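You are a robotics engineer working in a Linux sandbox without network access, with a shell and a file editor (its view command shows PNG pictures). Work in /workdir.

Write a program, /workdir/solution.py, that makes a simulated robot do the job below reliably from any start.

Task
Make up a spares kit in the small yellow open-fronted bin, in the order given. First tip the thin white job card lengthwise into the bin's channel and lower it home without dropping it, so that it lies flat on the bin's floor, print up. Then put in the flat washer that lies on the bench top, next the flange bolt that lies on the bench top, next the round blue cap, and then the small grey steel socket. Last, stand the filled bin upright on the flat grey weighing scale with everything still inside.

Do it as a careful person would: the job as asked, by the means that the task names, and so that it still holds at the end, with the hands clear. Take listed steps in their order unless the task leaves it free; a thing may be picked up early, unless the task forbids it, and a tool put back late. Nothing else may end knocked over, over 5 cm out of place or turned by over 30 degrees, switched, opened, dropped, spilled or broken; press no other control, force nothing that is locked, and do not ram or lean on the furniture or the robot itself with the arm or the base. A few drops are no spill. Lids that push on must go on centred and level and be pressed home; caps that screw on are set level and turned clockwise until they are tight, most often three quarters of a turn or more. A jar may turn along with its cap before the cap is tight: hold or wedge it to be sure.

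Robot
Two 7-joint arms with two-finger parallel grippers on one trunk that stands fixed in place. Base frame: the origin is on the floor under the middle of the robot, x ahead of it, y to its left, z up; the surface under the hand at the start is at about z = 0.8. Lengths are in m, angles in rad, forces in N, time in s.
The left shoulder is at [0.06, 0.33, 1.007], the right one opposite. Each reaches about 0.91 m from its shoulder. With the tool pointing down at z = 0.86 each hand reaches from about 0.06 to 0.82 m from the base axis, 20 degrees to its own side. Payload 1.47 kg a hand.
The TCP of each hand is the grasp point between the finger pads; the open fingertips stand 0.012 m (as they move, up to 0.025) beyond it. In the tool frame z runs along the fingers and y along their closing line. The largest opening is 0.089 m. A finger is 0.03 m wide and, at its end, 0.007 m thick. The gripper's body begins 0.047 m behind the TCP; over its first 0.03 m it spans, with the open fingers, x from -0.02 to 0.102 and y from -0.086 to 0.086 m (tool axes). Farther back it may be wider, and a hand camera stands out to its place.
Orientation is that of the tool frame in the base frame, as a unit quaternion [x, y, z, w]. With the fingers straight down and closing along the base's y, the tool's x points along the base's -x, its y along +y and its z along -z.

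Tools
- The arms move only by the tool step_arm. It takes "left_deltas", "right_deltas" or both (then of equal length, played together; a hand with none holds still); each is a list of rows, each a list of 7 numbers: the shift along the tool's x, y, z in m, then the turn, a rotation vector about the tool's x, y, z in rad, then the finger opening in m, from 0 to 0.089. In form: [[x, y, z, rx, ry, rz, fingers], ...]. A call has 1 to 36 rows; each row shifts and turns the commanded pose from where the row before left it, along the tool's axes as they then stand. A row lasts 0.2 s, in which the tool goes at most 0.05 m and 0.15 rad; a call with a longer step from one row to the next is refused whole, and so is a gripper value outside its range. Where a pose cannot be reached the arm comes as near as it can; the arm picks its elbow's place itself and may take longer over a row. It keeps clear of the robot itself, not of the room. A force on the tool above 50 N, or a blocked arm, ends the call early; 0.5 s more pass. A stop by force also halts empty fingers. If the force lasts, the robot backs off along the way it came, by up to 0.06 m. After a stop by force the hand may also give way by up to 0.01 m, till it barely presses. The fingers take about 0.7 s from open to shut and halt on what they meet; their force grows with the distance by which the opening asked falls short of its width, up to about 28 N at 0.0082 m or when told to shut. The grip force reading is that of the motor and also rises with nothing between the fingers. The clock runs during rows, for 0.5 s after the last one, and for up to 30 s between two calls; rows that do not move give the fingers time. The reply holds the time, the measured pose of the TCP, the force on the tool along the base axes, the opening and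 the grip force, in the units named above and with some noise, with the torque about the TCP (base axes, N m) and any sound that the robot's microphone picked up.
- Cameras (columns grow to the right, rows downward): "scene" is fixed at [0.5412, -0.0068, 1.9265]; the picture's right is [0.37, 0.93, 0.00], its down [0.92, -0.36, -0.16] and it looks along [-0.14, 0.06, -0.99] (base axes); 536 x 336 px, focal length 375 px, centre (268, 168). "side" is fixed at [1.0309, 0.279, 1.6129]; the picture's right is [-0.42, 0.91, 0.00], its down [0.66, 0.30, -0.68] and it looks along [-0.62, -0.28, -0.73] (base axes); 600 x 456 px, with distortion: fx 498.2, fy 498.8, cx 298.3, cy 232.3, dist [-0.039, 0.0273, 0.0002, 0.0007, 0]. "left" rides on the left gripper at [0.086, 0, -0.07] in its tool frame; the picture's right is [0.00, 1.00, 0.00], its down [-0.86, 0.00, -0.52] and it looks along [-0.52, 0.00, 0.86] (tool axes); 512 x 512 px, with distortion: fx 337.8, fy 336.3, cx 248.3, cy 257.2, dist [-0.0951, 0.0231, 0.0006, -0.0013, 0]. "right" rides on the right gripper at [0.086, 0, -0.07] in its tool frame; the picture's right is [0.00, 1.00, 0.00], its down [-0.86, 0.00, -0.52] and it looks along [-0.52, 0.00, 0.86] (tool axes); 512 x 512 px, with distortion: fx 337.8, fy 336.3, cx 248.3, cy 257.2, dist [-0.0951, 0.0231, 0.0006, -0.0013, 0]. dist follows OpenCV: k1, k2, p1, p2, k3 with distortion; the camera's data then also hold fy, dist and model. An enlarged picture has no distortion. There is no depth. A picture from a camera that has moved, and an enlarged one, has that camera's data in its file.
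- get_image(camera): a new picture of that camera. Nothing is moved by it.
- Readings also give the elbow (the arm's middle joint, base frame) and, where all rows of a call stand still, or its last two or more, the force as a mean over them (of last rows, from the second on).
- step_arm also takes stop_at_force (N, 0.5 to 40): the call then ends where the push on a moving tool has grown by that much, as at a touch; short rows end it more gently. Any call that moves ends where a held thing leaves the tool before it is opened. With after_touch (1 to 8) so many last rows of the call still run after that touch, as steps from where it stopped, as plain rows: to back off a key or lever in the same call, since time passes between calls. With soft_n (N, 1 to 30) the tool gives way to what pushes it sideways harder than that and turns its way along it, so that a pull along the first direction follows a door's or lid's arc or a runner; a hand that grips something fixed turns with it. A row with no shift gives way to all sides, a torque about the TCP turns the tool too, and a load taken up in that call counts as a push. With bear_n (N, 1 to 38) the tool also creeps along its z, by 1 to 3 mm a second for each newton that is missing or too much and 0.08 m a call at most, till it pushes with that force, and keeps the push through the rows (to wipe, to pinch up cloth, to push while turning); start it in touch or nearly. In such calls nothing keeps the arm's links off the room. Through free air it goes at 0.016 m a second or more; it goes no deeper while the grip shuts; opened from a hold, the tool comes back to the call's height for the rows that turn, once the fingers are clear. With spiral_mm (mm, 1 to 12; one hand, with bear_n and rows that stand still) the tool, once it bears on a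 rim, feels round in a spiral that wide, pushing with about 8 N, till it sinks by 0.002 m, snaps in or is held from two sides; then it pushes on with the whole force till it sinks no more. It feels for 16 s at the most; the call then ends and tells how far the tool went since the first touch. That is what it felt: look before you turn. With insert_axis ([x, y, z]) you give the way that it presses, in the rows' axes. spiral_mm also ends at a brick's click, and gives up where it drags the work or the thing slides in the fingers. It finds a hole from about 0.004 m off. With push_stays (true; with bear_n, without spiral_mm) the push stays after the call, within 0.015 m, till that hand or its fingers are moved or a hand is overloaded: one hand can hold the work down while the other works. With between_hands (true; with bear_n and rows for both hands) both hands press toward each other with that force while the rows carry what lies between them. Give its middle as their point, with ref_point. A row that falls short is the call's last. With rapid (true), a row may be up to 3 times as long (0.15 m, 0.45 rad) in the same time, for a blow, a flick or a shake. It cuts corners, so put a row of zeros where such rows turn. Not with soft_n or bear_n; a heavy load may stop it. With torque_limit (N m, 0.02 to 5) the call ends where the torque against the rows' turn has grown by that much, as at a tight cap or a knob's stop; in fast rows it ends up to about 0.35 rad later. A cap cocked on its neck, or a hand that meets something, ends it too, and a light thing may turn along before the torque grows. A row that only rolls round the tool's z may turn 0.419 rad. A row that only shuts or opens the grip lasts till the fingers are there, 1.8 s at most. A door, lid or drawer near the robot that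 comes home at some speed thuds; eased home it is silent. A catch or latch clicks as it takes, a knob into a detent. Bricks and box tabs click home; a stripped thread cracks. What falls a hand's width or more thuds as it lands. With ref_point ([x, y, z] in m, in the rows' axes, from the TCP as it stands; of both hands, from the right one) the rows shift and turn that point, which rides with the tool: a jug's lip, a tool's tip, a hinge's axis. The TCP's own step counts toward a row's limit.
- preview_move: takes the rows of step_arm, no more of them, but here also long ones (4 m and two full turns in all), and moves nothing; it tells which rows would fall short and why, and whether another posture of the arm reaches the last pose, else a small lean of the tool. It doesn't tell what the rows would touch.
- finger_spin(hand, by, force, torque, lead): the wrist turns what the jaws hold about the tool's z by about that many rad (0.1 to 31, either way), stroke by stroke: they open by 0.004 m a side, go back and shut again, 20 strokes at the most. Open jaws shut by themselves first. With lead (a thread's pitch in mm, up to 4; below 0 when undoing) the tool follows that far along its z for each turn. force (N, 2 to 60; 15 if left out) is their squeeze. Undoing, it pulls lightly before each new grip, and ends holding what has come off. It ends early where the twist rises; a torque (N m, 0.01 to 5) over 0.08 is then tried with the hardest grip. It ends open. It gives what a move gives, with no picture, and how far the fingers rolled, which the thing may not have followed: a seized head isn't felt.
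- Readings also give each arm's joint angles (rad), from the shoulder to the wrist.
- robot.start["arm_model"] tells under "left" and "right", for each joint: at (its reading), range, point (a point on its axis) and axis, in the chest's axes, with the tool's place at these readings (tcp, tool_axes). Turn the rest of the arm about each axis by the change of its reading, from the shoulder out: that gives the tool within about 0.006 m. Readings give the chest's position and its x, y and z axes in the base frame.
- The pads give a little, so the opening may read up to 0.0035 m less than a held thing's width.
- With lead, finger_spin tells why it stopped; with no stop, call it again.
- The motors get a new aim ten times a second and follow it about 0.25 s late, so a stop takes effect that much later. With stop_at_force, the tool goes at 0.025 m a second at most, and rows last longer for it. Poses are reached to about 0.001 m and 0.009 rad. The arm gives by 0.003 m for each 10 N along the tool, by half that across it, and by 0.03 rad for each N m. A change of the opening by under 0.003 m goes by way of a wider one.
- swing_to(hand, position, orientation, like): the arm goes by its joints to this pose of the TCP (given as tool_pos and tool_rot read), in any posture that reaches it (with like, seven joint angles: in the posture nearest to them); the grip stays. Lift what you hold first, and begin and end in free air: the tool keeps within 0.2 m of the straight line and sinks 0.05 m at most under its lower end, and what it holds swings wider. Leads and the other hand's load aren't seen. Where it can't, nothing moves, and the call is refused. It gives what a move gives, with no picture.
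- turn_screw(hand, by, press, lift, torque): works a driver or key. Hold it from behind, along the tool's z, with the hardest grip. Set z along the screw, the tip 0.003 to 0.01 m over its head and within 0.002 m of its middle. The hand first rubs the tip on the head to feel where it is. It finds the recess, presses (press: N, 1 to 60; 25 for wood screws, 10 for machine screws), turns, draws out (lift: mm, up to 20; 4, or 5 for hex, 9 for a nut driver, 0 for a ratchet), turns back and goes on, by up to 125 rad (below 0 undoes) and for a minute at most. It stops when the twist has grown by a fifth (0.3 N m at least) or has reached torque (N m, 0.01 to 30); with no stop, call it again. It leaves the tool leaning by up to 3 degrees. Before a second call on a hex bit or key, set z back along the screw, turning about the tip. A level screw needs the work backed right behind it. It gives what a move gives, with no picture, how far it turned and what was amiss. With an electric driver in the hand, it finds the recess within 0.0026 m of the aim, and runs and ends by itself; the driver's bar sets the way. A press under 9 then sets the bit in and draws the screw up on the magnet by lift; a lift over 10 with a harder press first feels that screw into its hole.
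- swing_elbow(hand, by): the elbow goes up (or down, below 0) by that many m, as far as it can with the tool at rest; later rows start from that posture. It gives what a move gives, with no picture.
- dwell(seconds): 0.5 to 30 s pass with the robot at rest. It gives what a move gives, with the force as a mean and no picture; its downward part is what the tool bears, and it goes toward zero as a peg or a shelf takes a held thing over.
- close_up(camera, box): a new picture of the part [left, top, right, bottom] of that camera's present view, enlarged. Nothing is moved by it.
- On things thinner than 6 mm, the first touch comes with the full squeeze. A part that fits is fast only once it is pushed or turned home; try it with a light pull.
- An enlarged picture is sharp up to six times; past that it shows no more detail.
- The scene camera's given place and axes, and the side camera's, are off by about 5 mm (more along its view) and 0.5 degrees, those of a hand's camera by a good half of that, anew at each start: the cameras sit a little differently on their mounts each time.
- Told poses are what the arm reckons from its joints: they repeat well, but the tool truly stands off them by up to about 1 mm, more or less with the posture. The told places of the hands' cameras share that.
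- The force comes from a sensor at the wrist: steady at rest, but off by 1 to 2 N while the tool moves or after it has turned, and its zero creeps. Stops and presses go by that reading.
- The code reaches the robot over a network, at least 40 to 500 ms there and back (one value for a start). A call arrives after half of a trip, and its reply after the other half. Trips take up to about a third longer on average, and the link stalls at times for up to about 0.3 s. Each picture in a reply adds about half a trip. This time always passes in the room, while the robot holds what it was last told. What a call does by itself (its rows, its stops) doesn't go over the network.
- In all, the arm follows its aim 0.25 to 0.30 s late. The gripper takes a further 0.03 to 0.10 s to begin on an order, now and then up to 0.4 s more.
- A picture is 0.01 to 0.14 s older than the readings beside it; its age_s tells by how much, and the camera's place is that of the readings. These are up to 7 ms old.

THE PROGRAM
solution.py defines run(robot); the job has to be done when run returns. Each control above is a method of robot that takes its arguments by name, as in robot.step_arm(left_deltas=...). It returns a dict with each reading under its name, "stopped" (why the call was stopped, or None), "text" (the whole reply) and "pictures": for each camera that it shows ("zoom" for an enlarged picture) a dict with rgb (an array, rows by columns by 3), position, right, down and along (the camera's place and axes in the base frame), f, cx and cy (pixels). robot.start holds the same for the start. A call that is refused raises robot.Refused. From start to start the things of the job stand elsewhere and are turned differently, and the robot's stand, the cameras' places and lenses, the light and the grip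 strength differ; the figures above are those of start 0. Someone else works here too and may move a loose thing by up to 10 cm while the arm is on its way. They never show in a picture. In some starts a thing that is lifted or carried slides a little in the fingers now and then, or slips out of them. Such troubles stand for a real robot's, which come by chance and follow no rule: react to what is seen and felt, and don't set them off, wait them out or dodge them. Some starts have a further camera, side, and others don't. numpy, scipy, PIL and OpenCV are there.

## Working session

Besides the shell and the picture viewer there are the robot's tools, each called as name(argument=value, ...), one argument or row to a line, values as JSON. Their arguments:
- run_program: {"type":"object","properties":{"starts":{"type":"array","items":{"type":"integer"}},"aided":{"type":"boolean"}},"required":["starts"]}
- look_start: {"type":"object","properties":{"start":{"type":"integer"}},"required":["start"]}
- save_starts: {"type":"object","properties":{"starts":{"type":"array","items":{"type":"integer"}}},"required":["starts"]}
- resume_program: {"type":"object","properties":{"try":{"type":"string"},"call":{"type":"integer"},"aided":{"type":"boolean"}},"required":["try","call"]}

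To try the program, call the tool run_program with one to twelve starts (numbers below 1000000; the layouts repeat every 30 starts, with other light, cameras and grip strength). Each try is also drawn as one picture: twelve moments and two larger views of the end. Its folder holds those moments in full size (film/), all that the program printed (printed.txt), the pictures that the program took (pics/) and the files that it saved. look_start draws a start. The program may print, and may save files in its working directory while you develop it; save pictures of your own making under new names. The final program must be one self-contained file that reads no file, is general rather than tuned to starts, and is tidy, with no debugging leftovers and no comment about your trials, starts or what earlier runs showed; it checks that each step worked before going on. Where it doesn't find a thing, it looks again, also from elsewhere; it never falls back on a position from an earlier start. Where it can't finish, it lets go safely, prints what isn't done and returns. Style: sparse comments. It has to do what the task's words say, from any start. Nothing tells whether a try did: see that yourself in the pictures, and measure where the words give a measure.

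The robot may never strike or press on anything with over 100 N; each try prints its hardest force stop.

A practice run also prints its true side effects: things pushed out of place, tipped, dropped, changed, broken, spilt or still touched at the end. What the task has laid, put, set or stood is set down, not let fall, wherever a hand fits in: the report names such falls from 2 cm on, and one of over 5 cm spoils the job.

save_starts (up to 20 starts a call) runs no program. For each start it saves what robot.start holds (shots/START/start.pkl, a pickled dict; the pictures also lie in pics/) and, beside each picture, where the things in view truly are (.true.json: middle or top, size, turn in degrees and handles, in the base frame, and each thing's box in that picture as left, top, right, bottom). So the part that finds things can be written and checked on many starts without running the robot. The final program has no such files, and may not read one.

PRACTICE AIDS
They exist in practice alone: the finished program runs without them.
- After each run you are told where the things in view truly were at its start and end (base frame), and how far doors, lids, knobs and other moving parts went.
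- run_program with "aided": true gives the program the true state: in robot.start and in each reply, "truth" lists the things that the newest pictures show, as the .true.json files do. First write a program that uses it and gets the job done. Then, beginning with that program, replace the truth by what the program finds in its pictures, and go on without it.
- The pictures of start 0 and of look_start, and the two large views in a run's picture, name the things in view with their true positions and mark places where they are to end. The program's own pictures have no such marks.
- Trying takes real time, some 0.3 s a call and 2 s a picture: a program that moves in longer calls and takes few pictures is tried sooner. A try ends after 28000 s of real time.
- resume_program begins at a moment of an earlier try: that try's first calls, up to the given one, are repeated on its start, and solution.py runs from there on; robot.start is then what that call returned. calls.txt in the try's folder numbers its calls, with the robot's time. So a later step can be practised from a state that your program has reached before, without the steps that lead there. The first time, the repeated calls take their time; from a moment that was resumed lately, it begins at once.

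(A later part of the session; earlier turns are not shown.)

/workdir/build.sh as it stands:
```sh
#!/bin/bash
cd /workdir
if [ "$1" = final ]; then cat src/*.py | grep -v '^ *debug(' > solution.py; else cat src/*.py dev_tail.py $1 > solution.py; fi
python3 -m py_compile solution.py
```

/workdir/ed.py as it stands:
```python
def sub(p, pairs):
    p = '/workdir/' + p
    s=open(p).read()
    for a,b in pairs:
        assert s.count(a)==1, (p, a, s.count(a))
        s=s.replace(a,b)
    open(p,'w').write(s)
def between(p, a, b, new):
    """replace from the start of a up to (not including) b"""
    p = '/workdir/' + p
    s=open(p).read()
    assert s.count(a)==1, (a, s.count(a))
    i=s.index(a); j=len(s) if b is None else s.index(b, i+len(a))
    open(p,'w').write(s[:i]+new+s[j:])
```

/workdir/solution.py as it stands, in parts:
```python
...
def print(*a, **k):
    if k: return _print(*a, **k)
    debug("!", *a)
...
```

```bash
cd /workdir; cat src/60_room.py src/70_plan.py
```

```text
PARTS = ("washer", "bolt", "cap", "socket")
# The least score that counts as a sighting, in the order in which things are best looked for.
SIGHTING = {"bin": 0.6, "scale": 0.4, "card": 0.5, "cap": 0.5, "washer": 0.5, "bolt": 0.6, "socket": 0.48}


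class Bench:
    """Where things are on the bench. A thing in a hand or in the bin has no pose."""
    LEVELS = np.array([0, 4, 8, 12, 16, 21, 28, 36, 46, 56, 66, 75, 85, 100, 125, 150, 175, 205]) / 1000

    def __init__(self):
        self.grid = Grid((0.05, -0.8), (1.0, 0.9), 0.002)
        self.cells = self.grid.centres()
        self.edge, self.poses, self.clutter = None, {}, np.zeros(self.grid.shape, np.float32)
        self.handled, self.socket_lies = set(), False

    def survey(self, views, names):
        """Find these things, and how high everything else stands."""
        if self.edge is None:
            calibrate(views, find_edge(views))
            self.edge = find_edge(views)
        heights = clutter_heights(views, self.grid) * (self.cells[..., 0] > self.edge + 0.01)
        for name in sorted(names, key=list(SIGHTING).index):
            if name in PARTS:
                self.clutter = self.large_patches(heights)
            self.socket_lies &= name != "socket"
            if not self.spot(name, views) and name == "socket" and name in self.handled:
                self.socket_lies = True
                self.spot(name, views)
        self.clutter = self.large_patches(heights)

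    def take(self, name):
        self.handled.add(name)
        return self.poses.pop(name)

    def large_patches(self, heights):
        for name in self.poses:
            heights = heights * (self.distance(name, self.cells) > 0.006)
        patches, _ = ndimage.label(cv2.morphologyEx(np.uint8(heights > 0), cv2.MORPH_OPEN, disc(3)))
        large = (np.bincount(patches.ravel()) * self.grid.cell ** 2 > 0.0009)[patches] & (patches > 0)
        return cv2.dilate(cv2.morphologyEx(heights * large, cv2.MORPH_CLOSE, disc(5)), disc(1))

    def distance(self, name, xy, pose=None):
        pose = self.poses[name] if pose is None else pose
        return SHAPES[name][0]((xy[..., :2] - pose[:2]) @ rz(pose[2])[:2, :2])

    def floor(self, xy):
        """The height of what a thing would rest on there."""
        return SCALE_TOP if "scale" in self.poses and self.distance("scale", xy) < 0 else 0.0

    def match(self, name, views, around=None, reach=0.125):
        """The thing's likeliest pose in the views, anywhere or around a point, and how like it that is."""
        cell = {"card": 0.003, "bin": 0.003, "scale": 0.002, "bolt": 0.002}.get(name, 0.001)
        margin = 0.15 if name not in PARTS else 0.045
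        if around is None:
            grid, floor = Grid((self.edge - 0.06, -0.62), (self.edge + 0.52, 0.8), cell), 0.0
        else:
            grid = Grid(around[:2] - reach - margin, around[:2] + reach + margin, cell * (0.6 if name in PARTS else 1))
            floor = self.floor(around)
        cells = grid.centres()
        allowed = np.float32(cells[..., 0] > self.edge)
        if around is not None:
            allowed *= np.linalg.norm(cells - around[:2], axis=-1) < reach
        if name == "bin":
            return find_bin(views, grid, allowed, self.poses.get(name), floor)
        if name == "scale":
            return find_scale(views, grid, allowed)
        for other in self.poses.keys() - {name, "card"}:
            allowed *= self.distance(other, cells) > 0.003
        if name == "card":
            return find_card(views, grid, allowed, self.edge)
        # Screws and trays of other equipment look like parts too.
        low, tall = (self.grid.lookup(cv2.distanceTransform(np.uint8(self.clutter < h), cv2.DIST_L2, 5), cells)
                     * self.grid.cell for h in (0.015, 0.1))
        allowed *= (0.5 + 0.5 * ramp(low, 0.015, 0.045)) * (tall > 0.032)
        if name == "bolt":
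            return find_bolt(views, grid, allowed, floor)
        if name == "socket" and self.socket_lies:
            return find_lying_socket(views, grid, allowed, floor)
        return find_round(name, views, grid, allowed, floor)

    def spot(self, name, views, *where):
        pose, score = self.match(name, views, *where)
        debug("spot", name, where, pose, score)
        if score > SIGHTING[name]:
            self.poses[name] = pose
        return score > SIGHTING[name]

    def still_there(self, name, view):
        """Whether a picture from close by, which may show only a part of the thing, agrees with its pose."""
        last = self.poses[name]
        if name == "bin":
            pose, score = fit_bin([view], last, self.floor(last), (16, 8, 3))
        elif name == "card":
            pose, score = fit_card([view], last)
        elif name == "scale":
            pose, score = last, visible_scale(view, last)
        else:
            pose, score = self.match(name, [view], last, 0.006)
        debug("still", name, (), pose, score)
        return score > 0.7 * SIGHTING[name] and np.linalg.norm((pose - last)[:2]) < 0.006

    def room(self, without=()):
        """A function from points to their level distance from whatever reaches up to them."""
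        heights = self.clutter.copy()
        for name in self.poses.keys() - set(without):
            heights = np.maximum(heights, SHAPES[name][1] * (self.distance(name, self.cells) < 0))
        layers = []
        for level in self.LEVELS:
            solid = np.uint8(heights > level + 1e-4)
            inside, outside = (cv2.distanceTransform(mask, cv2.DIST_L2, 5) for mask in (solid, 1 - solid))
            layers.append(np.clip((outside - inside - 0.5) * self.grid.cell, -0.03, 0.05))
        layers = np.stack(layers, -1)

        def gap(points):
            level = np.searchsorted(self.LEVELS, points[..., 2] - BENCH - 0.002) - 1
            i = np.clip(np.rint(self.grid.index(points)).astype(int), 0, np.array(self.grid.shape) - 1)
            return layers[i[..., 0], i[..., 1], np.maximum(level, 0)]

        return gap


def crowding(gap):
    """The cost of passing this close to something."""
    return np.interp(gap, [-0.03, -0.002, 0.003, 0.008, 0.02], [60, 20, 4, 0.8, 0])


def hand_crowding(room, pos, rot, opening):
    return crowding(room(hand_points(opening) @ np.swapaxes(rot, -1, -2) + pos[..., None, :]).min(-1))


def plate(half, height, spacing=0.019):
    """Points all over a rectangle."""
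    xs, ys = (np.linspace(-h, h, int(2 * h / spacing) + 2) for h in half)
    return np.array([(x, y, height) for x in xs for y in ys])


OVERHANG = 0.035
DRAG_OPENING, DRAG_STROKE = 0.03, 0.125
FENCE_OPENING, FENCE_PIVOT, FENCE_TURN = 0.043, 0.095, np.radians(48)
RAMP_OPENING = 0.07
CARD_FOOT = 0.018


def pinch_pose(card):
    """The tool across the card's near end, with the card pointing away from the camera."""
    ahead = np.concatenate([card[..., :2], wrap(card[..., 2:], np.pi)], -1)
    return place(ahead, [-CARD_L / 2 - 0.001, 0.0, 0.009]), tool_frame(ahead[..., 2])


def can_pinch(card, edge):
    pos, rot = pinch_pose(card)
    tips = rectangle((0.015, OPEN / 2 + 0.007)) @ rot.T + pos
    return tips[:, 0].max() < edge - 0.003 and card[0] > edge + 0.012


def turned(card, end, angle):
    """The card after it has swung round a pivot beyond one of its ends."""
    pivot = np.array([end * FENCE_PIVOT, 0.0, 0.0])
    return np.concatenate([place(card, pivot - rz(angle) @ pivot)[..., :2], card[..., 2:] + angle], -1)


def fence_pose(card, end, sense, flip=0):
    """The sides of both fingers against the card's long edge, away from the pivot."""
    pos = place(card, [-end * 0.033, end * sense * (CARD_W / 2 + 0.015), tip_reach(FENCE_OPENING)])
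    return pos, tool_frame(card[..., 2] + np.pi / 2 + flip * np.pi)


class CardPlanner:
    """Chooses drags and turns that bring the card end-on over the bench's edge."""

    def __init__(self, bench, arms):
        self.edge, self.arms, self.room = bench.edge, arms, bench.room(without=["card"])
        self.points = plate((CARD_L / 2, CARD_W / 2), 0.0)

    def lying(self, cards):
        return crowding(self.room(place(cards, self.points)).min(-1)) + 50 * ramp(cards[..., 0] - self.edge, 0.026, 0.0)

    def stretch(self, path):
        return np.min([arm.joints.stretch(path).max(0) for arm in self.arms], axis=0)

    def drag_cost(self, start, end):
        length = np.linalg.norm((end - start)[..., :2], axis=-1)
        path = np.linspace(*np.broadcast_arrays(start, end), 9)
        effort = 0.6 + 6 * length + self.lying(path[1:]).mean(0) * (0.5 + 10 * length) + self.stretch(path)
        return np.where(length > 0.004, effort, 0.0)

    def turn_cost(self, cards, end, angle):
        path = np.array([turned(cards, end, angle * t) for t in np.linspace(0, 1, 5)])
        poses = [fence_pose(path, end, np.sign(angle), flip) for flip in (0, 1)]
        hand = np.min([hand_crowding(self.room, *pose, FENCE_OPENING).max(0) for pose in poses], axis=0)
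        pos = poses[0][0]
        return (1.2 + abs(angle) + 2 * self.lying(path[1:]).mean(0) + hand + self.stretch(pos)
                + 50 * ramp(pos[..., 0].min(0) - self.edge, 0.04, 0.02))

    def next_move(self, card):
        """("drag", pose) or ("turn", end, angle): the first move of the best plan."""
        slant = wrap(card[2], np.pi)
        ways = rz(np.arange(8) * np.pi / 4)[:, :, 0]
        staged = card + np.vstack([np.zeros(3), *(ways * length for length in (0.03, 0.07, 0.12))])
        staging = self.drag_cost(card, staged)
        turnings = [[]] if abs(slant) < np.radians(11) else [
            [(end, angle / count) for end in ends]
            for angle in (-slant, np.copysign(np.pi, slant) - slant) for count in (1, 2, 3)
            if FENCE_TURN / 3 * (count - 1) <= abs(angle) / count <= FENCE_TURN
            for ends in itertools.product((1, -1), repeat=count)]
        goals = np.zeros((41, 3)) + [self.edge + CARD_L / 2 - OVERHANG, card[1], 0.0]
        goals[:, 1] += 0.02 * np.arange(-20, 21)
        goals[:, 2] = card[2] + sum(angle for _, angle in turnings[0])
        pos, rot = pinch_pose(goals)
        pinching = np.min([arm.joints.strain(pos, rot) for arm in self.arms], axis=0)
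        pinching += hand_crowding(self.room, pos, rot, OPEN) + self.lying(goals)
        keep = np.argsort(pinching + 6 * np.abs(goals[:, 1] - card[1]))[:16]
        goals, pinching = goals[keep], pinching[keep]
        best = (np.inf, None)
        for turning in turnings:
            cards, cost = staged, staging.copy()
            for end, angle in turning:
                cost += self.turn_cost(cards, end, angle)
                cards = turned(cards, end, angle)
            goals[:, 2] = cards[0, 2]
            cards, ends = np.broadcast_arrays(cards[:, None], goals)
            corners = np.concatenate([cards[..., :1], ends[..., 1:]], -1)
            for via in (cards, corners):
                total = cost[:, None] + self.drag_cost(cards, via) + self.drag_cost(via, ends) + pinching
                i, j = np.unravel_index(total.argmin(), total.shape)
                if total[i, j] < best[0]:
                    stop = staged[i] if i else via[i, j] if np.abs(via[i, j] - card).max() > 0.004 else ends[i, j]
                    best = total[i, j], ("turn", *turning[0]) if turning and not i else ("drag", stop.copy())
        return best[1]


def ramp_pose(bins, back, height, slope, reach, roll):
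    """The lower pad as a ramp in the bin's channel, its point `reach` from the tip
    lying `back` short of the back wall and `height` over the floor. Lengths in mm, slope in degrees."""
    slope = np.radians(slope)
    along, normal = np.array([0, np.cos(slope), -np.sin(slope)]), np.array([0, np.sin(slope), np.cos(slope)])
    contact = np.array([0.0, BIN_BACK - back / 1000, BIN_FLOOR + height / 1000])
    tcp = contact - along * (tip_reach(RAMP_OPENING) - reach / 1000) + normal * RAMP_OPENING / 2
    return place(bins, tcp), rz(bins[..., 2]) @ np.array([np.cross(roll * normal, along), roll * normal, along]).T


def ramp_steps(back, height):
    """From behind the raised end of the card, in under it, home, and down."""
    steps = [(back + 16, height - 1, 42, 15), (back, height - 1, 42, 15), (back - 10, 53, 42, 15)]
    for tilt, slope, reach in ((23.5, 42, 15), (22, 55, 18), (16, 68, 20), (10, 76, 18), (5, 80, 8.5)):
        steps.append((1000 * CARD_L * np.cos(np.radians(tilt)), 1000 * CARD_L * np.sin(np.radians(tilt)), slope, reach))
    return steps + [(130.5, 11, 80, 8.5)]


def ramp_cost(room, arm, bins, roll, steps=ramp_steps(179, 41)):
    pos, rot = map(np.array, zip(*(ramp_pose(bins, *steps[i], roll) for i in (0, 0, 3, -1, -1))))
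    pos[[0, -1], ..., 2] = CLEAR
    return arm.joints.path_strain(pos, rot) + hand_crowding(room, pos[1:-1], rot[1:-1], RAMP_OPENING).max(0)


def leaning_card(foot):
    """The tilt of a card that rests on the lip with its far end on the floor at y = foot."""
    return np.arctan2(BIN_LIP - BIN_FLOOR, foot - BIN_FRONT)


def laying_pose(bins, grasp):
    """The tool pose that lays the card on the lip, given the card's place and axes in the tool frame."""
    axes = rz(np.pi / 2) @ turn([0.0, leaning_card(CARD_FOOT) + 0.012, 0.0])
    middle = np.array([0.0, CARD_FOOT, BIN_FLOOR + 0.001]) - axes[:, 0] * CARD_L / 2
    rot = axes @ grasp[1].T
    return place(bins, middle - rot @ grasp[0]), rz(bins[..., 2]) @ rot


CARD_GRASP = np.array([-CARD_L / 2 - 0.001, 0.0, 0.009]), DOWN.T
WALL_GRIPS = list(itertools.product((1, -1), (0, 1)))


def measure_grasp(arm, grasp):
    """The held card's place and axes in the tool frame, from a new picture."""
    view, (pos, rot) = arm.look(past_load=False), arm.pose()

    def pieces(values):
        return (CARD_CORNERS @ (grasp[1] @ turn(values[3:])).T + grasp[0] + values[:3]) @ rot.T + pos

    values, share = fit_outline([view], paper, pieces, np.zeros(6), (40, 20, 10, 5, 3), 60)
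    if share < 0.6:
        raise Retry("the card isn't held as it should be")
    return grasp[0] + values[:3], grasp[1] @ turn(values[3:])


def wall_pose(bins, side, flip, height=0.0):
    """The tool astride the middle of a side wall."""
    return place(bins, [side * 0.0465, 0.0, 0.072 + height]), tool_frame(bins[..., 2] + np.pi / 2 + flip * np.pi)


def carry_costs(room, arms, here, goals, height):
    """The cost of each way to hold the bin, for each goal."""
    costs = {}
    for arm, (side, flip) in itertools.product(arms, WALL_GRIPS):
        ends = wall_pose(here, side, flip), wall_pose(goals, side, flip, height)
        costs[arm, side, flip] = sum(arm.joints.strain(*end) + hand_crowding(room, *end, 0.03) for end in ends)
    return costs


# A part's width, the fingertips' height over its base, the grip's place along it,
# the number of directions it can be taken from, half its size, and its place in the bin.
Grip = collections.namedtuple("Grip", "width tips along ways half spot")
GRIPS = {"washer": Grip(0.027, 0.0, 0.0, 24, (0.016, 0.016), (-0.020, -0.035)),
         "bolt": Grip(0.010, 0.0015, -0.008, 2, (0.03, 0.012), (0.005, 0.016)),
         "cap": Grip(0.028, 0.004, 0.0, 24, (0.016, 0.016), (0.020, -0.034)),
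         "socket": Grip(0.0185, 0.014, 0.0, 24, (0.012, 0.012), (-0.021, -0.003))}
LYING_SOCKET = Grip(0.0185, 0.0025, 0.0, 2, (0.017, 0.012), (-0.021, -0.003))
GAPE = 0.015


def pick_poses(grip, pose, lean=0.0):
    """All the ways to take a part with the tool leaning that much about the closing line."""
    rot = tool_frame(pose[2] + np.arange(grip.ways) * 2 * np.pi / grip.ways, lean)
    contact = np.array([-0.011 * np.sign(lean), 0.0, tip_reach(grip.width)])
    return place(pose, [grip.along, 0.0, grip.tips + 0.004 * abs(lean)]) - rot @ contact, rot


def drop_pose(grip, bins, flip):
    height = BIN_FLOOR + grip.tips + tip_reach(grip.width)
    return place(bins, [*grip.spot, height]), tool_frame(bins[..., 2] + flip * np.pi)


def drop_costs(arms, grip, bins):
    """For each hand, the strain of either way round in the bin."""
    return np.array([[arm.joints.strain(*drop_pose(grip, bins, flip)) for flip in (0, 1)] for arm in arms])
```

```bash
cd /workdir; cat src/80_job.py
```

```text
# Camera places and directions from which each hand surveys its side of the bench.
SURVEY = {"right": [(0.47, 0.08, 1.22, -90), (0.45, -0.12, 1.24, -90), (0.42, -0.32, 1.24, -90),
                    (0.30, -0.2, 1.2, -20), (0.62, -0.1, 1.2, 180)],
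          "left": [(0.45, 0.44, 1.22, 90), (0.66, 0.45, 1.2, 180), (0.64, 0.15, 1.2, 180),
                   (0.47, 0.22, 1.22, 90), (0.47, 0.0, 1.22, 90), (0.30, 0.25, 1.2, 20)]}
BEARINGS = np.arange(16) * np.pi / 8


class Job:
    def __init__(self, robot):
        readings = dict(robot.start)
        self.arms = [Arm(robot, readings, hand) for hand in HANDS]
        self.bench = Bench()
        self.active = self.view = self.before = None
        self.doubted = np.zeros(2)

    def park(self, arm):
        pos, rot = np.array([0.25, arm.side * 0.62, 1.12]), tool_frame(arm.side * 2.4)
        if not arm.is_at(pos, rot):
            arm.rise(CLEAR + 0.08)
            arm.travel(pos, rot, 1.1)

    def use(self, arm):
        """Only one hand is over the bench at a time."""
        if arm is not self.active:
            self.park(self.arms[1 - self.arms.index(arm)])
            self.active = arm
        return arm

    def attempt(self, step, *arguments):
        reason = None
        for _ in range(8):
            try:
                if reason:
                    print(f"Trying again: {reason}.")
                    self.let_go()
                    self.search("bin", "scale")
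                return step(*arguments)
            except Retry as trouble:
                reason = trouble
        raise Failed(reason)

    def let_go(self):
        """Put what the hand holds back where it was, or else straight down, and lift the hand clear."""
        arm = self.active
        if arm is None:
            return
        if arm.load:
            name, _, (pos, rot), pose = arm.load
            with contextlib.suppress(Retry):
                arm.travel(pos + UP * 0.03, rot)
            if arm.load:
                here, rot = arm.pose()
                arm.lower(np.r_[here[:2], pos[2] - 0.001], rot, 4.5, 0.002)
                arm.grip(min(arm.read("grip_width") + 0.016, OPEN), 2)
                self.bench.poses[name] = pose
        arm.rise()

    # Looking

    def sweep(self, offset):
        views = []
        for arm in self.arms[::-1]:
            self.use(arm).rise()
            arm.grip(OPEN)
            for x, y, z, yaw in SURVEY[arm.hand]:
                rot = tool_frame(np.radians(yaw) + 6 * offset, 0.3)
                arm.travel(np.array([x, y + offset, z]) - rot @ CAMERA, rot, 1.05)
                views.append(arm.look())
        return views

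    def search(self, *names):
        """Survey the bench, each time from other places, until all these things have a pose."""
        offsets = [0.0, 0.06, -0.06]
        while missing := [name for name in names if name not in self.bench.poses]:
            if not offsets:
                raise Failed("can't find the " + " or the ".join(missing))
            self.bench.survey(self.sweep(offsets.pop(0)), missing)

    def look_at(self, name, distance, arms=None, unlike=(), bias=0.0, pitch=0.2):
        """A picture of a thing from the handiest of the bearings round it, other than those of the views `unlike`."""
        pose, room = self.bench.poses[name], self.bench.room(without=[name])
        point, rot = at(pose, 0.0), tool_frame(pose[2] + BEARINGS, pitch)
        pos = point - rot @ (CAMERA + np.array([-0.35, 0.0, 0.94]) * distance)
        pos[:, 2] = np.maximum(pos[:, 2], BENCH + 0.125)
        sight = room(np.linspace(point, pos + rot @ CAMERA, 20)[1:]).min(0)
        cost = bias + hand_crowding(room, pos, rot, OPEN) + 5 * ramp(sight, 0.015, -0.005)
        for view in unlike:
            cost += 3 * ramp(rot[:, :, 1] @ view.axes[:, 0], -0.2, 1.0)
        arms = arms or self.arms
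        costs = [cost + arm.joints.strain(pos, rot) + arm.twist(pos, rot) + 1.5 * (arm is not self.active)
                 for arm in arms]
        a, i = np.unravel_index(np.argmin(costs), np.shape(costs))
        self.use(arms[a]).travel(pos[i], rot[i])
        self.view = arms[a].look()
        return self.view

    def locate(self, name, arms=None):
        """The thing's pose, once a new picture bears out the one before."""
        bench, views = self.bench, []
        distance = {"card": 0.27, "bin": 0.3, "scale": 0.36}.get(name, 0.21)
        for _ in range(6):
            self.search(name)
            last = bench.poses[name]
            views.append(self.look_at(name, distance, arms, views[-1:]))
            if bench.spot(name, views[-1:], last, 0.006 if name in PARTS else 0.025):
                return bench.poses[name]
            if not bench.spot(name, views[-1:], last):
                for _ in range(2):
                    views.append(self.look_at(name, 0.36, arms, views[-1:]))
                if not bench.spot(name, views[-2:], last, 0.18):
                    del bench.poses[name]
                    if self.active.load:
                        raise Retry(f"the {name} is out of sight")
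        raise Failed(f"can't tell where the {name} is")

    def confirm(self, arm, name):
        """A last look on the way down; a place that was doubted and then found right isn't doubted again."""
        pose = self.bench.poses[name]
        if np.linalg.norm(pose[:2] - self.doubted) < 0.004 or self.bench.still_there(name, arm.look()):
            return True
        self.doubted = pose[:2]
        return False

    def look_into_bin(self, arm, bias):
        """A slanting look, which keeps off glare: the hand, its bearing from the bin and the picture of the floor."""
        bench = self.bench
        for _ in range(3):
            view = self.look_at("bin", 0.27, [arm], bias=bias, pitch=-0.1)
            if bench.spot("bin", [view], bench.poses["bin"], 0.025):
                pose = bench.poses["bin"]
                return arm, yaw_and_lean(arm.pose()[1])[0] - pose[2], floor_picture(view, pose, bench.floor(pose))
            self.locate("bin")
        raise Retry("the bin's floor can't be seen")

    # Reaching

    def descend(self, arm, name, pos, rot, opening, short=0.0):
        """Come down to a pose at a thing, ready to stop if something is in the way."""
        self.use(arm).rise(min(CLEAR, pos[2] + 0.1))
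        if abs(arm.opening - opening) > 0.001:
            arm.grip(opening)
        arm.travel(pos + UP * max(BENCH + 0.125 - pos[2], 0.06), rot)
        if not self.confirm(arm, name):
            raise Retry(f"the {name} isn't where it was")
        if arm.lower(pos + UP * short, rot) > 0.003:
            raise Retry("something is in the hand's way")

    def hover(self, arm, aim, height):
        """Bring the load over the pose that `aim` gives for the bin, following the bin if it has been moved."""
        for _ in range(3):
            pos, rot = aim(self.bench.poses["bin"])
            arm.travel(pos + UP * height, rot, CLEAR + 0.01)
            if self.confirm(arm, "bin"):
                return pos, rot
            self.locate("bin", [arm])
        raise Retry("the bin isn't where it was")

    # The bin

    def carry_bin(self, goals, extra, height):
        """Carry the bin by a side wall to the best of these poses, keeping it as low as the way allows."""
        bench = self.bench
        here, room = bench.poses["bin"], bench.room(without=["bin"])
        costs = carry_costs(room, self.arms, here, goals, height)
        arm, side, flip = way = min(costs, key=lambda k: (costs[k] + extra).min() + 0.5 * (k[0] is not self.active))
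        goal = goals[(costs[way] + extra).argmin()]
        self.descend(arm, "bin", *wall_pose(here, side, flip, bench.floor(here)), 0.03)
        if not 0.002 < arm.grip(0.0, 2) < 0.008:
            arm.grip(0.03)
            raise Retry("the fingers missed the bin's wall")
        arm.take("bin", bench.take("bin"), BIN_PIECES.reshape(-1, 3) * 1.05 + UP * bench.floor(here))
        grasp, frame = arm.pose()
        points = (place(here, plate(BIN_HALF + 0.005, bench.floor(here) - 0.004)) - grasp) @ frame
        pos, rot = wall_pose(goal, side, flip, height)
        for lift in (0.01, 0.022, 0.033, 0.045, 0.07, 0.11):
            route = arm.route(pos + UP * 0.01, rot, grasp[2] + lift)
            if lift > height + 0.008 and min(room(points @ r.T + p).min() for p, r in route[:-1]) > 0.006:
                break
        arm.shift(UP * lift, 0.006)
        arm.travel(pos + UP * (lift - height), rot, grasp[2] + lift)
        if height and not self.confirm(arm, "scale"):
            raise Retry("the scale isn't where it was")
        if arm.lower(pos + UP * 0.012, rot, 4.5, 0.004) or not arm.lower(pos - UP * 0.012, rot, 4.5, 0.002):
            raise Retry("the bin doesn't come down where it should")
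        arm.grip(0.03, 2)
        bench.poses["bin"] = goal
        arm.rise(CLEAR + height)

    def make_way(self, need, now):
        """Leave the bin where it is if the step costs little there (`now`), else move it to where `need` is least."""
        bench = self.bench
        if now < 2.5:
            return False
        here, room = self.locate("bin"), bench.room(without=["bin"])
        steps = np.arange(-10, 11) * 0.03
        goals = here + np.array(list(itertools.product(steps, steps, wrap(np.arange(24) * np.pi / 12))))
        footprint = place(goals, plate(BIN_HALF + 0.005, 0.0))
        cost = (crowding(room(footprint).min(1) - 0.006) + 20 * ramp(footprint[..., 0].min(1) - bench.edge, 0.02, 0.0)
                + 3 * np.linalg.norm((goals - here)[:, :2], axis=1) + 0.15 * np.abs(goals[:, 2] - here[2]))
        for name in bench.poses.keys() - {"bin", "card"}:
            other = bench.poses[name]
            served = [arm.joints.stretch(goals) + arm.joints.stretch(other) for arm in self.arms]
            cost += np.minimum(np.min(served, axis=0), 1.0)
            if name in PARTS:
                cost += 0.7 * ramp(np.linalg.norm(footprint[..., :2] - other[:2], axis=-1).min(1), 0.07, 0.02)
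        keep = np.argsort(cost)[:1200]
        goals, left = goals[keep], need(goals[keep])
        cost = cost[keep] + np.where(left < now - 1.5, left, np.inf)
        keep = np.argsort(cost)[:150]
        goals, cost = goals[keep], cost[keep]
        if (cost + np.min(list(carry_costs(room, self.arms, here, goals, 0.0).values()), axis=0)).min() > now + 1:
            return False
        self.carry_bin(goals, cost, 0.0)
        self.locate("bin")
        return True

    def weigh(self):
        bench = self.bench
        scale = bench.poses["scale"] if bench.floor(bench.poses["bin"]) else self.locate("scale")
        # Turned like this, the bin keeps off the tare button, whichever end that is at.
        goals = scale + np.outer(np.radians([-13, 167, 90, 270]), UP)
        extra = np.array([0.0, 0.0, 3.0, 3.0])

        def need(bins):
            return np.min([arm.joints.strain(*wall_pose(bins, *grip))
                           + (arm.joints.strain(*wall_pose(goals, *grip, SCALE_TOP)) + extra).min()
                           for arm in self.arms for grip in WALL_GRIPS], axis=0)

        if not self.make_way(need, need(bench.poses["bin"])):
            self.locate("bin")
        self.carry_bin(goals, extra + 0.1 * np.abs(wrap(goals[:, 2] - bench.poses["bin"][2])), SCALE_TOP)
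        if bench.distance("scale", place(self.locate("bin"), rectangle(BIN_HALF))).max() > 0:
            raise Retry("the bin doesn't stand squarely on the scale")
        self.park(self.active)

    # The card

    def slide(self, arm, path, rot, opening, force):
        """Press down at the first pose and keep pressing along the others."""
        self.descend(arm, "card", path[0], rot[0], opening, 0.004)
        arm.lower(path[0] - UP * 0.004, rot[0], 2.0, 0.001)
        sunk = arm.pose()[0][2] - path[0][2]
        rows = arm.rows([(p + UP * sunk, r) for p, r in zip(path[1:], rot[1:])], 1.0, 1.0)
        arm.send(arm.still(4) + rows, bear_n=force)
        arm.shift(UP * 0.02, 0.005)
        arm.rise(BENCH + 0.125)

    def drag_card(self, card, goal):
        by = (goal - card) * [1, 1, 0]
        by /= np.ceil(np.linalg.norm(by) / DRAG_STROKE)
        shares = np.linspace(-0.03, 0.97, int(np.linalg.norm(by) / 0.004) + 2)
        path = at(card, tip_reach(DRAG_OPENING)) + np.outer(shares, by)
        skews = np.arange(12) * np.pi / 6
        rots = tool_frame(np.arctan2(by[1], by[0]) + skews)
        ends = np.broadcast_to(path[[0, len(path) // 2, -1], None], (3, 12, 3))
        cost = hand_crowding(self.bench.room(without=["card"]), ends, rots, DRAG_OPENING).max(0) + np.abs(np.sin(skews))
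        costs = [cost + arm.joints.path_strain(ends, rots) + (arm is not self.active) for arm in self.arms]
        a, i = np.unravel_index(np.argmin(costs), (2, 12))
        self.slide(self.arms[a], path, [rots[i]] * len(path), DRAG_OPENING, 9)
        self.bench.poses["card"] = card + 0.92 * by

    def turn_card(self, card, end, angle):
        sense = np.sign(angle)
        cards = np.array([turned(card, end, a) for a in np.linspace(-0.045 * sense, angle, int(abs(angle) / 0.03) + 4)])
        room, options = self.bench.room(without=["card"]), []
        for arm, flip in itertools.product(self.arms, (0, 1)):
            pos, rot = fence_pose(cards, end, sense, flip)
            cost = arm.joints.path_strain(pos, rot) + hand_crowding(room, pos, rot, FENCE_OPENING).max()
            options.append((cost + (arm is not self.active), arm, pos, rot))
        _, arm, pos, rot = min(options, key=lambda o: o[0])
        self.slide(arm, pos, rot, FENCE_OPENING, 3)
        self.bench.poses["card"] = cards[-1]

    def card_to_edge(self):
        """Slide the card until its end stands out over the bench's edge; gives the hand that can take it."""
        for _ in range(20):
            card = self.locate("card")
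            strains = [arm.joints.strain(*pinch_pose(card)) for arm in self.arms]
            if can_pinch(card, self.bench.edge) and min(strains) < 3:
                return self.arms[np.argmin(strains)]
            kind, *move = CardPlanner(self.bench, self.arms).next_move(card)
            (self.drag_card if kind == "drag" else self.turn_card)(card, *move)
        raise Failed("the card won't come to the bench's edge")

    def lay_card(self):
        """Take the card by its end and tip it into the bin, the far end on the floor and the near end on the lip."""
        bench = self.bench
        arm = self.card_to_edge()
        room = bench.room(without=["bin", "card"])

        def need(bins):
            pos, rot = laying_pose(bins, CARD_GRASP)
            ramps = [ramp_cost(room, a, bins, roll) for a in self.arms for roll in (1, -1)]
            return arm.joints.strain(pos, rot) + hand_crowding(room, pos, rot, OPEN) + np.min(ramps, axis=0)

        self.make_way(need, need(bench.poses["bin"]))
        self.locate("bin", [arm])
        self.descend(arm, "card", *pinch_pose(bench.poses["card"]), OPEN)
        if abs(arm.grip(CARD_W - 0.01, 4) - CARD_W) > 0.004:
            arm.grip(OPEN)
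            raise Retry("the fingers missed the card")
        arm.take("card", bench.take("card"), CARD_CORNERS[0] * 1.1)
        arm.shift(UP * 0.012, 0.004)
        pos, rot = arm.pose()
        arm.travel(np.array([bench.edge + 0.1, pos[1], CLEAR]), rot)
        grasp = measure_grasp(arm, CARD_GRASP)
        self.hover(arm, lambda pose: laying_pose(pose, grasp), 0.11)
        pos, rot = laying_pose(bench.poses["bin"], measure_grasp(arm, grasp))
        arm.move([(pos + UP * 0.1, rot)])
        if arm.lower(pos, rot, 3.0, 0.003) > 0.006:
            raise Retry("something is in the card's way")
        arm.grip(OPEN, 2)
        arm.shift(rz(bench.poses["bin"][2]) @ [0.0, -0.025, 0.01], 0.007)
        arm.rise()

    def card_in_bin(self):
        """The y of the card's far end in the bin and the card's tilt, or None if it isn't there."""
        pose = self.locate("bin")

        def pieces(values):
            x, foot, yaw, tilt = values
            axes = rz(np.pi / 2 + yaw) @ turn([0.0, tilt, 0.0])
            return place(pose, (CARD_CORNERS - [CARD_L / 2, 0, 0]) @ axes.T + [x, foot, BIN_FLOOR])

        guesses = [(0, foot, 0, leaning_card(foot)) for foot in (CARD_FOOT - 0.02, CARD_FOOT, CARD_FOOT + 0.02)]
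        fits = [fit_outline([self.view], paper, pieces, guess, (16, 8, 3), 5) for guess in guesses + [(0, 0.07, 0, 0)]]
        values, share = max(fits, key=lambda f: f[1])
        debug("card in bin", values, share)
        return (values[1], values[3]) if share > 0.6 else None

    def lower_card(self, foot, tilt):
        """Slip a fingertip under the card's raised end, push the card home and let the end down along the pad."""
        pose, room = self.bench.poses["bin"], self.bench.room(without=["bin"])
        steps = ramp_steps(1000 * (BIN_BACK - foot + CARD_L * np.cos(tilt)), 1000 * CARD_L * np.sin(tilt))
        arm, roll = min(itertools.product(self.arms, (1, -1)),
                        key=lambda w: ramp_cost(room, w[0], pose, w[1], steps) + 0.5 * (w[0] is not self.active))
        path = [ramp_pose(pose, *step, roll) for step in steps]
        self.descend(arm, "bin", *path[0], RAMP_OPENING)
        arm.move(path[1:], 0.003, 0.04, stop_at_force=8.0)
        arm.shift(UP * 0.015, 0.003)
        arm.rise()

    def put_card(self):
        for _ in range(4):
            lie = None if "card" in self.bench.poses else self.card_in_bin()
            if lie is None:
                self.lay_card()
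            elif lie[1] > 0.06:
                self.lower_card(*lie)
            elif print_contrast(floor_picture(self.view, self.bench.poses["bin"], 0.0)) < 0.06:
                raise Failed("the card lies print down")
            else:
                return
        raise Failed("the card doesn't lie flat in the bin")

    # The parts

    def grip_for(self, name):
        return LYING_SOCKET if name == "socket" and self.bench.socket_lies else GRIPS[name]

    def grasps(self, name, room, lean=0.0):
        """The poses for taking a part, and what each costs either hand."""
        grip = self.grip_for(name)
        pos, rot = pick_poses(grip, self.bench.poses[name], lean)
        crowd = hand_crowding(room, pos, rot, grip.width + GAPE)
        costs = np.array([arm.joints.strain(pos, rot) + crowd for arm in self.arms])
        if name == "washer":
            costs = np.minimum(np.max([np.roll(costs, i, axis=1) for i in range(-2, 3)], axis=0), costs + 2)
        return pos, rot, costs

    def nip_washer(self, arm, pos, rot):
        """Take the washer lightly, turning the hand while it sits askew; tells whether it now sits squarely."""
        width, middle = GRIPS["washer"].width, at(self.bench.poses["washer"], 0.0)
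        held = arm.nip(width + 0.001)
        askew = np.pi / 6 - np.arccos(min(held / (width + 0.0032), 1.0))
        for swing in (askew, -askew):
            tcp, frame = middle + rz(swing) @ (pos - middle), rz(swing) @ rot
            cost = hand_crowding(self.bench.room(without=["washer"]), tcp, frame, width + GAPE)
            if held > width and cost + arm.joints.strain(tcp, frame) < 4:
                arm.grip(width + GAPE)
                arm.move([(arm.pose()[0] + UP * 0.006, arm.pose()[1]), (tcp + UP * 0.006, frame)], stop_at_force=10.0)
                arm.lower(tcp - UP * 0.006, frame, 2.0, 0.001)
                held = arm.nip(width + 0.001)
        return held <= width

    def pick_up(self, arm, name, pos, rot):
        grip = self.grip_for(name)
        low = grip.tips < 0.003
        self.descend(arm, name, pos, rot, grip.width + GAPE, 0.004 * low)
        if low:
            arm.lower(pos - UP * 0.006, rot, 2.0, 0.001)
        firm = name != "washer" or self.nip_washer(arm, pos, rot)
        if low:
            arm.shift(UP * (grip.tips or 0.003))
        if firm:
            arm.grip(grip.width - 0.009, 3)
        spare = arm.read("grip_width") - grip.width
        debug(name, "held", float(arm.read("grip_width")))
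        if not arm.holds() or not -0.0065 < spare < (0.011 if name == "bolt" else 0.004):
            arm.grip(grip.width + GAPE)
            raise Retry(f"the fingers missed the {name}")
        arm.take(name, self.bench.take(name), np.vstack([rectangle(grip.half, z) for z in (0, SHAPES[name][1])]))
        arm.shift(UP * 0.01, 0.004)

    def set_down(self, arm, pos, rot):
        """Lower the held part until it touches, and leave it there."""
        if arm.lower(pos + UP * 0.02, rot) > 0.003:
            raise Retry(f"something is in the {arm.load.name}'s way")
        if not arm.lower(pos - UP * 0.012, rot, 2.0, 0.0015):
            raise Retry(f"nothing is under the {arm.load.name}")
        debug(arm.load.name, "set at", arm.pose()[0][2] - pos[2])
        arm.shift(UP * 0.0007)
        arm.grip(arm.read("grip_width") + 0.008, 2)
        arm.shift(UP * 0.02, 0.006)
        arm.rise(BENCH + 0.125)

    def fetch(self, name):
        """Take a part that is awkward to reach with the tool leaning, and stand it somewhere handier."""
        bench, pose = self.bench, self.bench.poses[name]
        room, options = bench.room(without=[name]), []
        for lean in (-0.6, -0.4, -0.2, 0.0, 0.2, 0.4, 0.6):
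            pos, rot, costs = self.grasps(name, room, lean)
            a, i = np.unravel_index(costs.argmin(), costs.shape)
            options.append((costs[a, i] + 3 * abs(lean), self.arms[a], pos[i], rot[i]))
        cost, arm, pos, rot = min(options, key=lambda o: o[0])
        if cost > 50:
            raise Failed(f"the {name} is out of reach")
        self.pick_up(arm, name, pos, rot)
        pos, rot = np.r_[arm.pose()[0][:2], pos[2]], arm.pose()[1]
        shifts = np.array([(x, y, 0.0) for x in np.arange(-12, 13) * 0.02 for y in np.arange(-12, 13) * 0.02])
        spots = at(pose + shifts, 0.0)
        cost = (arm.joints.strain(pos + shifts, rot) + arm.joints.stretch(spots + 0.05 * unit(spots - arm.shoulder))
                + hand_crowding(room, pos + shifts, rot, OPEN) + 3 * crowding(room(spots) - 0.035)
                + 20 * ramp(spots[:, 0] - bench.edge, 0.08, 0.04) + 3 * np.linalg.norm(shifts, axis=1))
        shift = shifts[cost.argmin()]
        arm.travel(pos + shift + UP * 0.03, rot)
        self.set_down(arm, pos + shift, rot)
        bench.poses[name] = pose + shift

    def bring_together(self, name):
        """See to it that one hand can both take the part and reach into the bin."""
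        bench, pose = self.bench, self.locate(name)
        grip = self.grip_for(name)

        def least(room, bins):
            picks, drops = self.grasps(name, room)[2], drop_costs(self.arms, grip, bins)
            return np.min([pick.min() + drop.min(0) for pick, drop in zip(picks, drops)], axis=0)

        def need(bins):
            gap = np.array([bench.distance("bin", bench.poses[name], one) for one in bins])
            return least(bench.room(without=[name, "bin"]), bins) + 5 * ramp(gap, 0.075, 0.03)

        if min(arm.joints.strain(*pick_poses(grip, pose)).min() for arm in self.arms) > 4:
            self.fetch(name)
            self.locate(name)
        if self.make_way(need, least(bench.room(without=[name]), bench.poses["bin"])):
            self.locate(name)

    def carry_in(self, name):
        bench, grip, options = self.bench, self.grip_for(name), []
        pos, rot, picks = self.grasps(name, bench.room(without=[name]))
        for arm, pick, drop in zip(self.arms, picks, drop_costs(self.arms, grip, bench.poses["bin"])):
            flips = np.arange(2) if grip.ways == 2 else np.full(grip.ways, drop.argmin())
            cost = pick + drop[flips] + arm.twist(pos, rot) + (arm is not self.active)
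            options.append((cost.min(), arm, cost.argmin(), flips[cost.argmin()]))
        cost, arm, i, flip = min(options, key=lambda o: o[0])
        if cost > 100:
            raise Retry(f"no hand reaches both the {name} and the bin")
        self.before = self.look_into_bin(arm, 3 * np.abs(np.cos(BEARINGS)))
        self.pick_up(arm, name, pos[i], rot[i])
        self.set_down(arm, *self.hover(arm, lambda pose: drop_pose(grip, pose, flip), 0.095))

    def arrived(self, name, felt=False):
        """Whether something new lies in the bin; a part that was felt to touch the floor needs less proof."""
        if self.before is None:
            return False
        arm, bearing, before = self.before
        after = self.look_into_bin(arm, 20 * np.abs(wrap(BEARINGS - bearing)))[2]
        debug("novelty", novelty(before, after, name))
        return novelty(before, after, name) > (0.7 if felt else 1.0)

    def put_part(self, name):
        if name in self.bench.poses or not self.arrived(name):
            self.bring_together(name)
            self.carry_in(name)
            if not self.arrived(name, felt=True):
                raise Retry(f"the {name} can't be seen in the bin")
        self.before = None


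def run(robot):
    job = Job(robot)
    steps = [("finding the things", job.search, *SIGHTING), ("laying the card in the bin", job.put_card),
             *((f"putting in the {name}", job.put_part, name) for name in PARTS),
             ("standing the bin on the scale", job.weigh)]
    try:
        while steps:
            job.attempt(*steps[0][1:])
            steps.pop(0)
    except (Failed, robot.Refused) as trouble:
        print(f"Stopped: {trouble}. Not done: " + ", ".join(step[0] for step in steps) + ".")
        with contextlib.suppress(Retry, Failed, robot.Refused):
            job.let_go()
```

```bash
cd /workdir; ./build.sh final; grep -n "debug\|truth\|open(\|pickle" solution.py; awk 'length>120' solution.py | wc -l; wc -l solution.py; grep -n "#" solution.py; python3 -m pyflakes solution.py 2>&1 | head; grep -n "print(" solution.py
```

```text
0
1693 solution.py
21:# The bin's own y runs from its open front to its back wall.
36:# What a hand holds: its outline in the tool frame, and the tool's pose and its own when it was taken.
293:            # The force reading drifts, so a touch counts only when it comes twice.
870:# The least score that counts as a sighting, in the order in which things are best looked for.
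939:        # Screws and trays of other equipment look like parts too.
1166:# A part's width, the fingertips' height over its base, the grip's place along it,
1167:# the number of directions it can be taken from, half its size, and its place in the bin.
1194:# Camera places and directions from which each hand surveys its side of the bench.
1252:    # Looking
1329:    # Reaching
1352:    # The bin
1414:        # Turned like this, the bin keeps off the tare button, whichever end that is at.
1430:    # The card
1549:    # The parts
python3.13: No module named pyflakes
1228:                    print(f"Trying again: {reason}.")
1691:        print(f"Stopped: {trouble}. Not done: " + ", ".join(step[0] for step in steps) + ".")
```

```bash
cd /workdir; python3 - <<'E'
from ed import *
sub('src/80_job.py',[("""    except (Failed, robot.Refused) as trouble:
        print(f"Stopped""","""    except Exception as trouble:
        print(f"Stopped""")])
E
tail -16 src/80_job.py; ./build.sh final; md5sum solution.py; cp solution.py final_041.py
```

```text
        self.before = None


def run(robot):
    job = Job(robot)
    steps = [("finding the things", job.search, *SIGHTING), ("laying the card in the bin", job.put_card),
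             *((f"putting in the {name}", job.put_part, name) for name in PARTS),
             ("standing the bin on the scale", job.weigh)]
    try:
        while steps:
            job.attempt(*steps[0][1:])
            steps.pop(0)
    except Exception as trouble:
        print(f"Stopped: {trouble}. Not done: " + ", ".join(step[0] for step in steps) + ".")
        with contextlib.suppress(Retry, Failed, robot.Refused):
            job.let_go()
5c32809137ac8f9ee7038a7772b2a90c  solution.py
```

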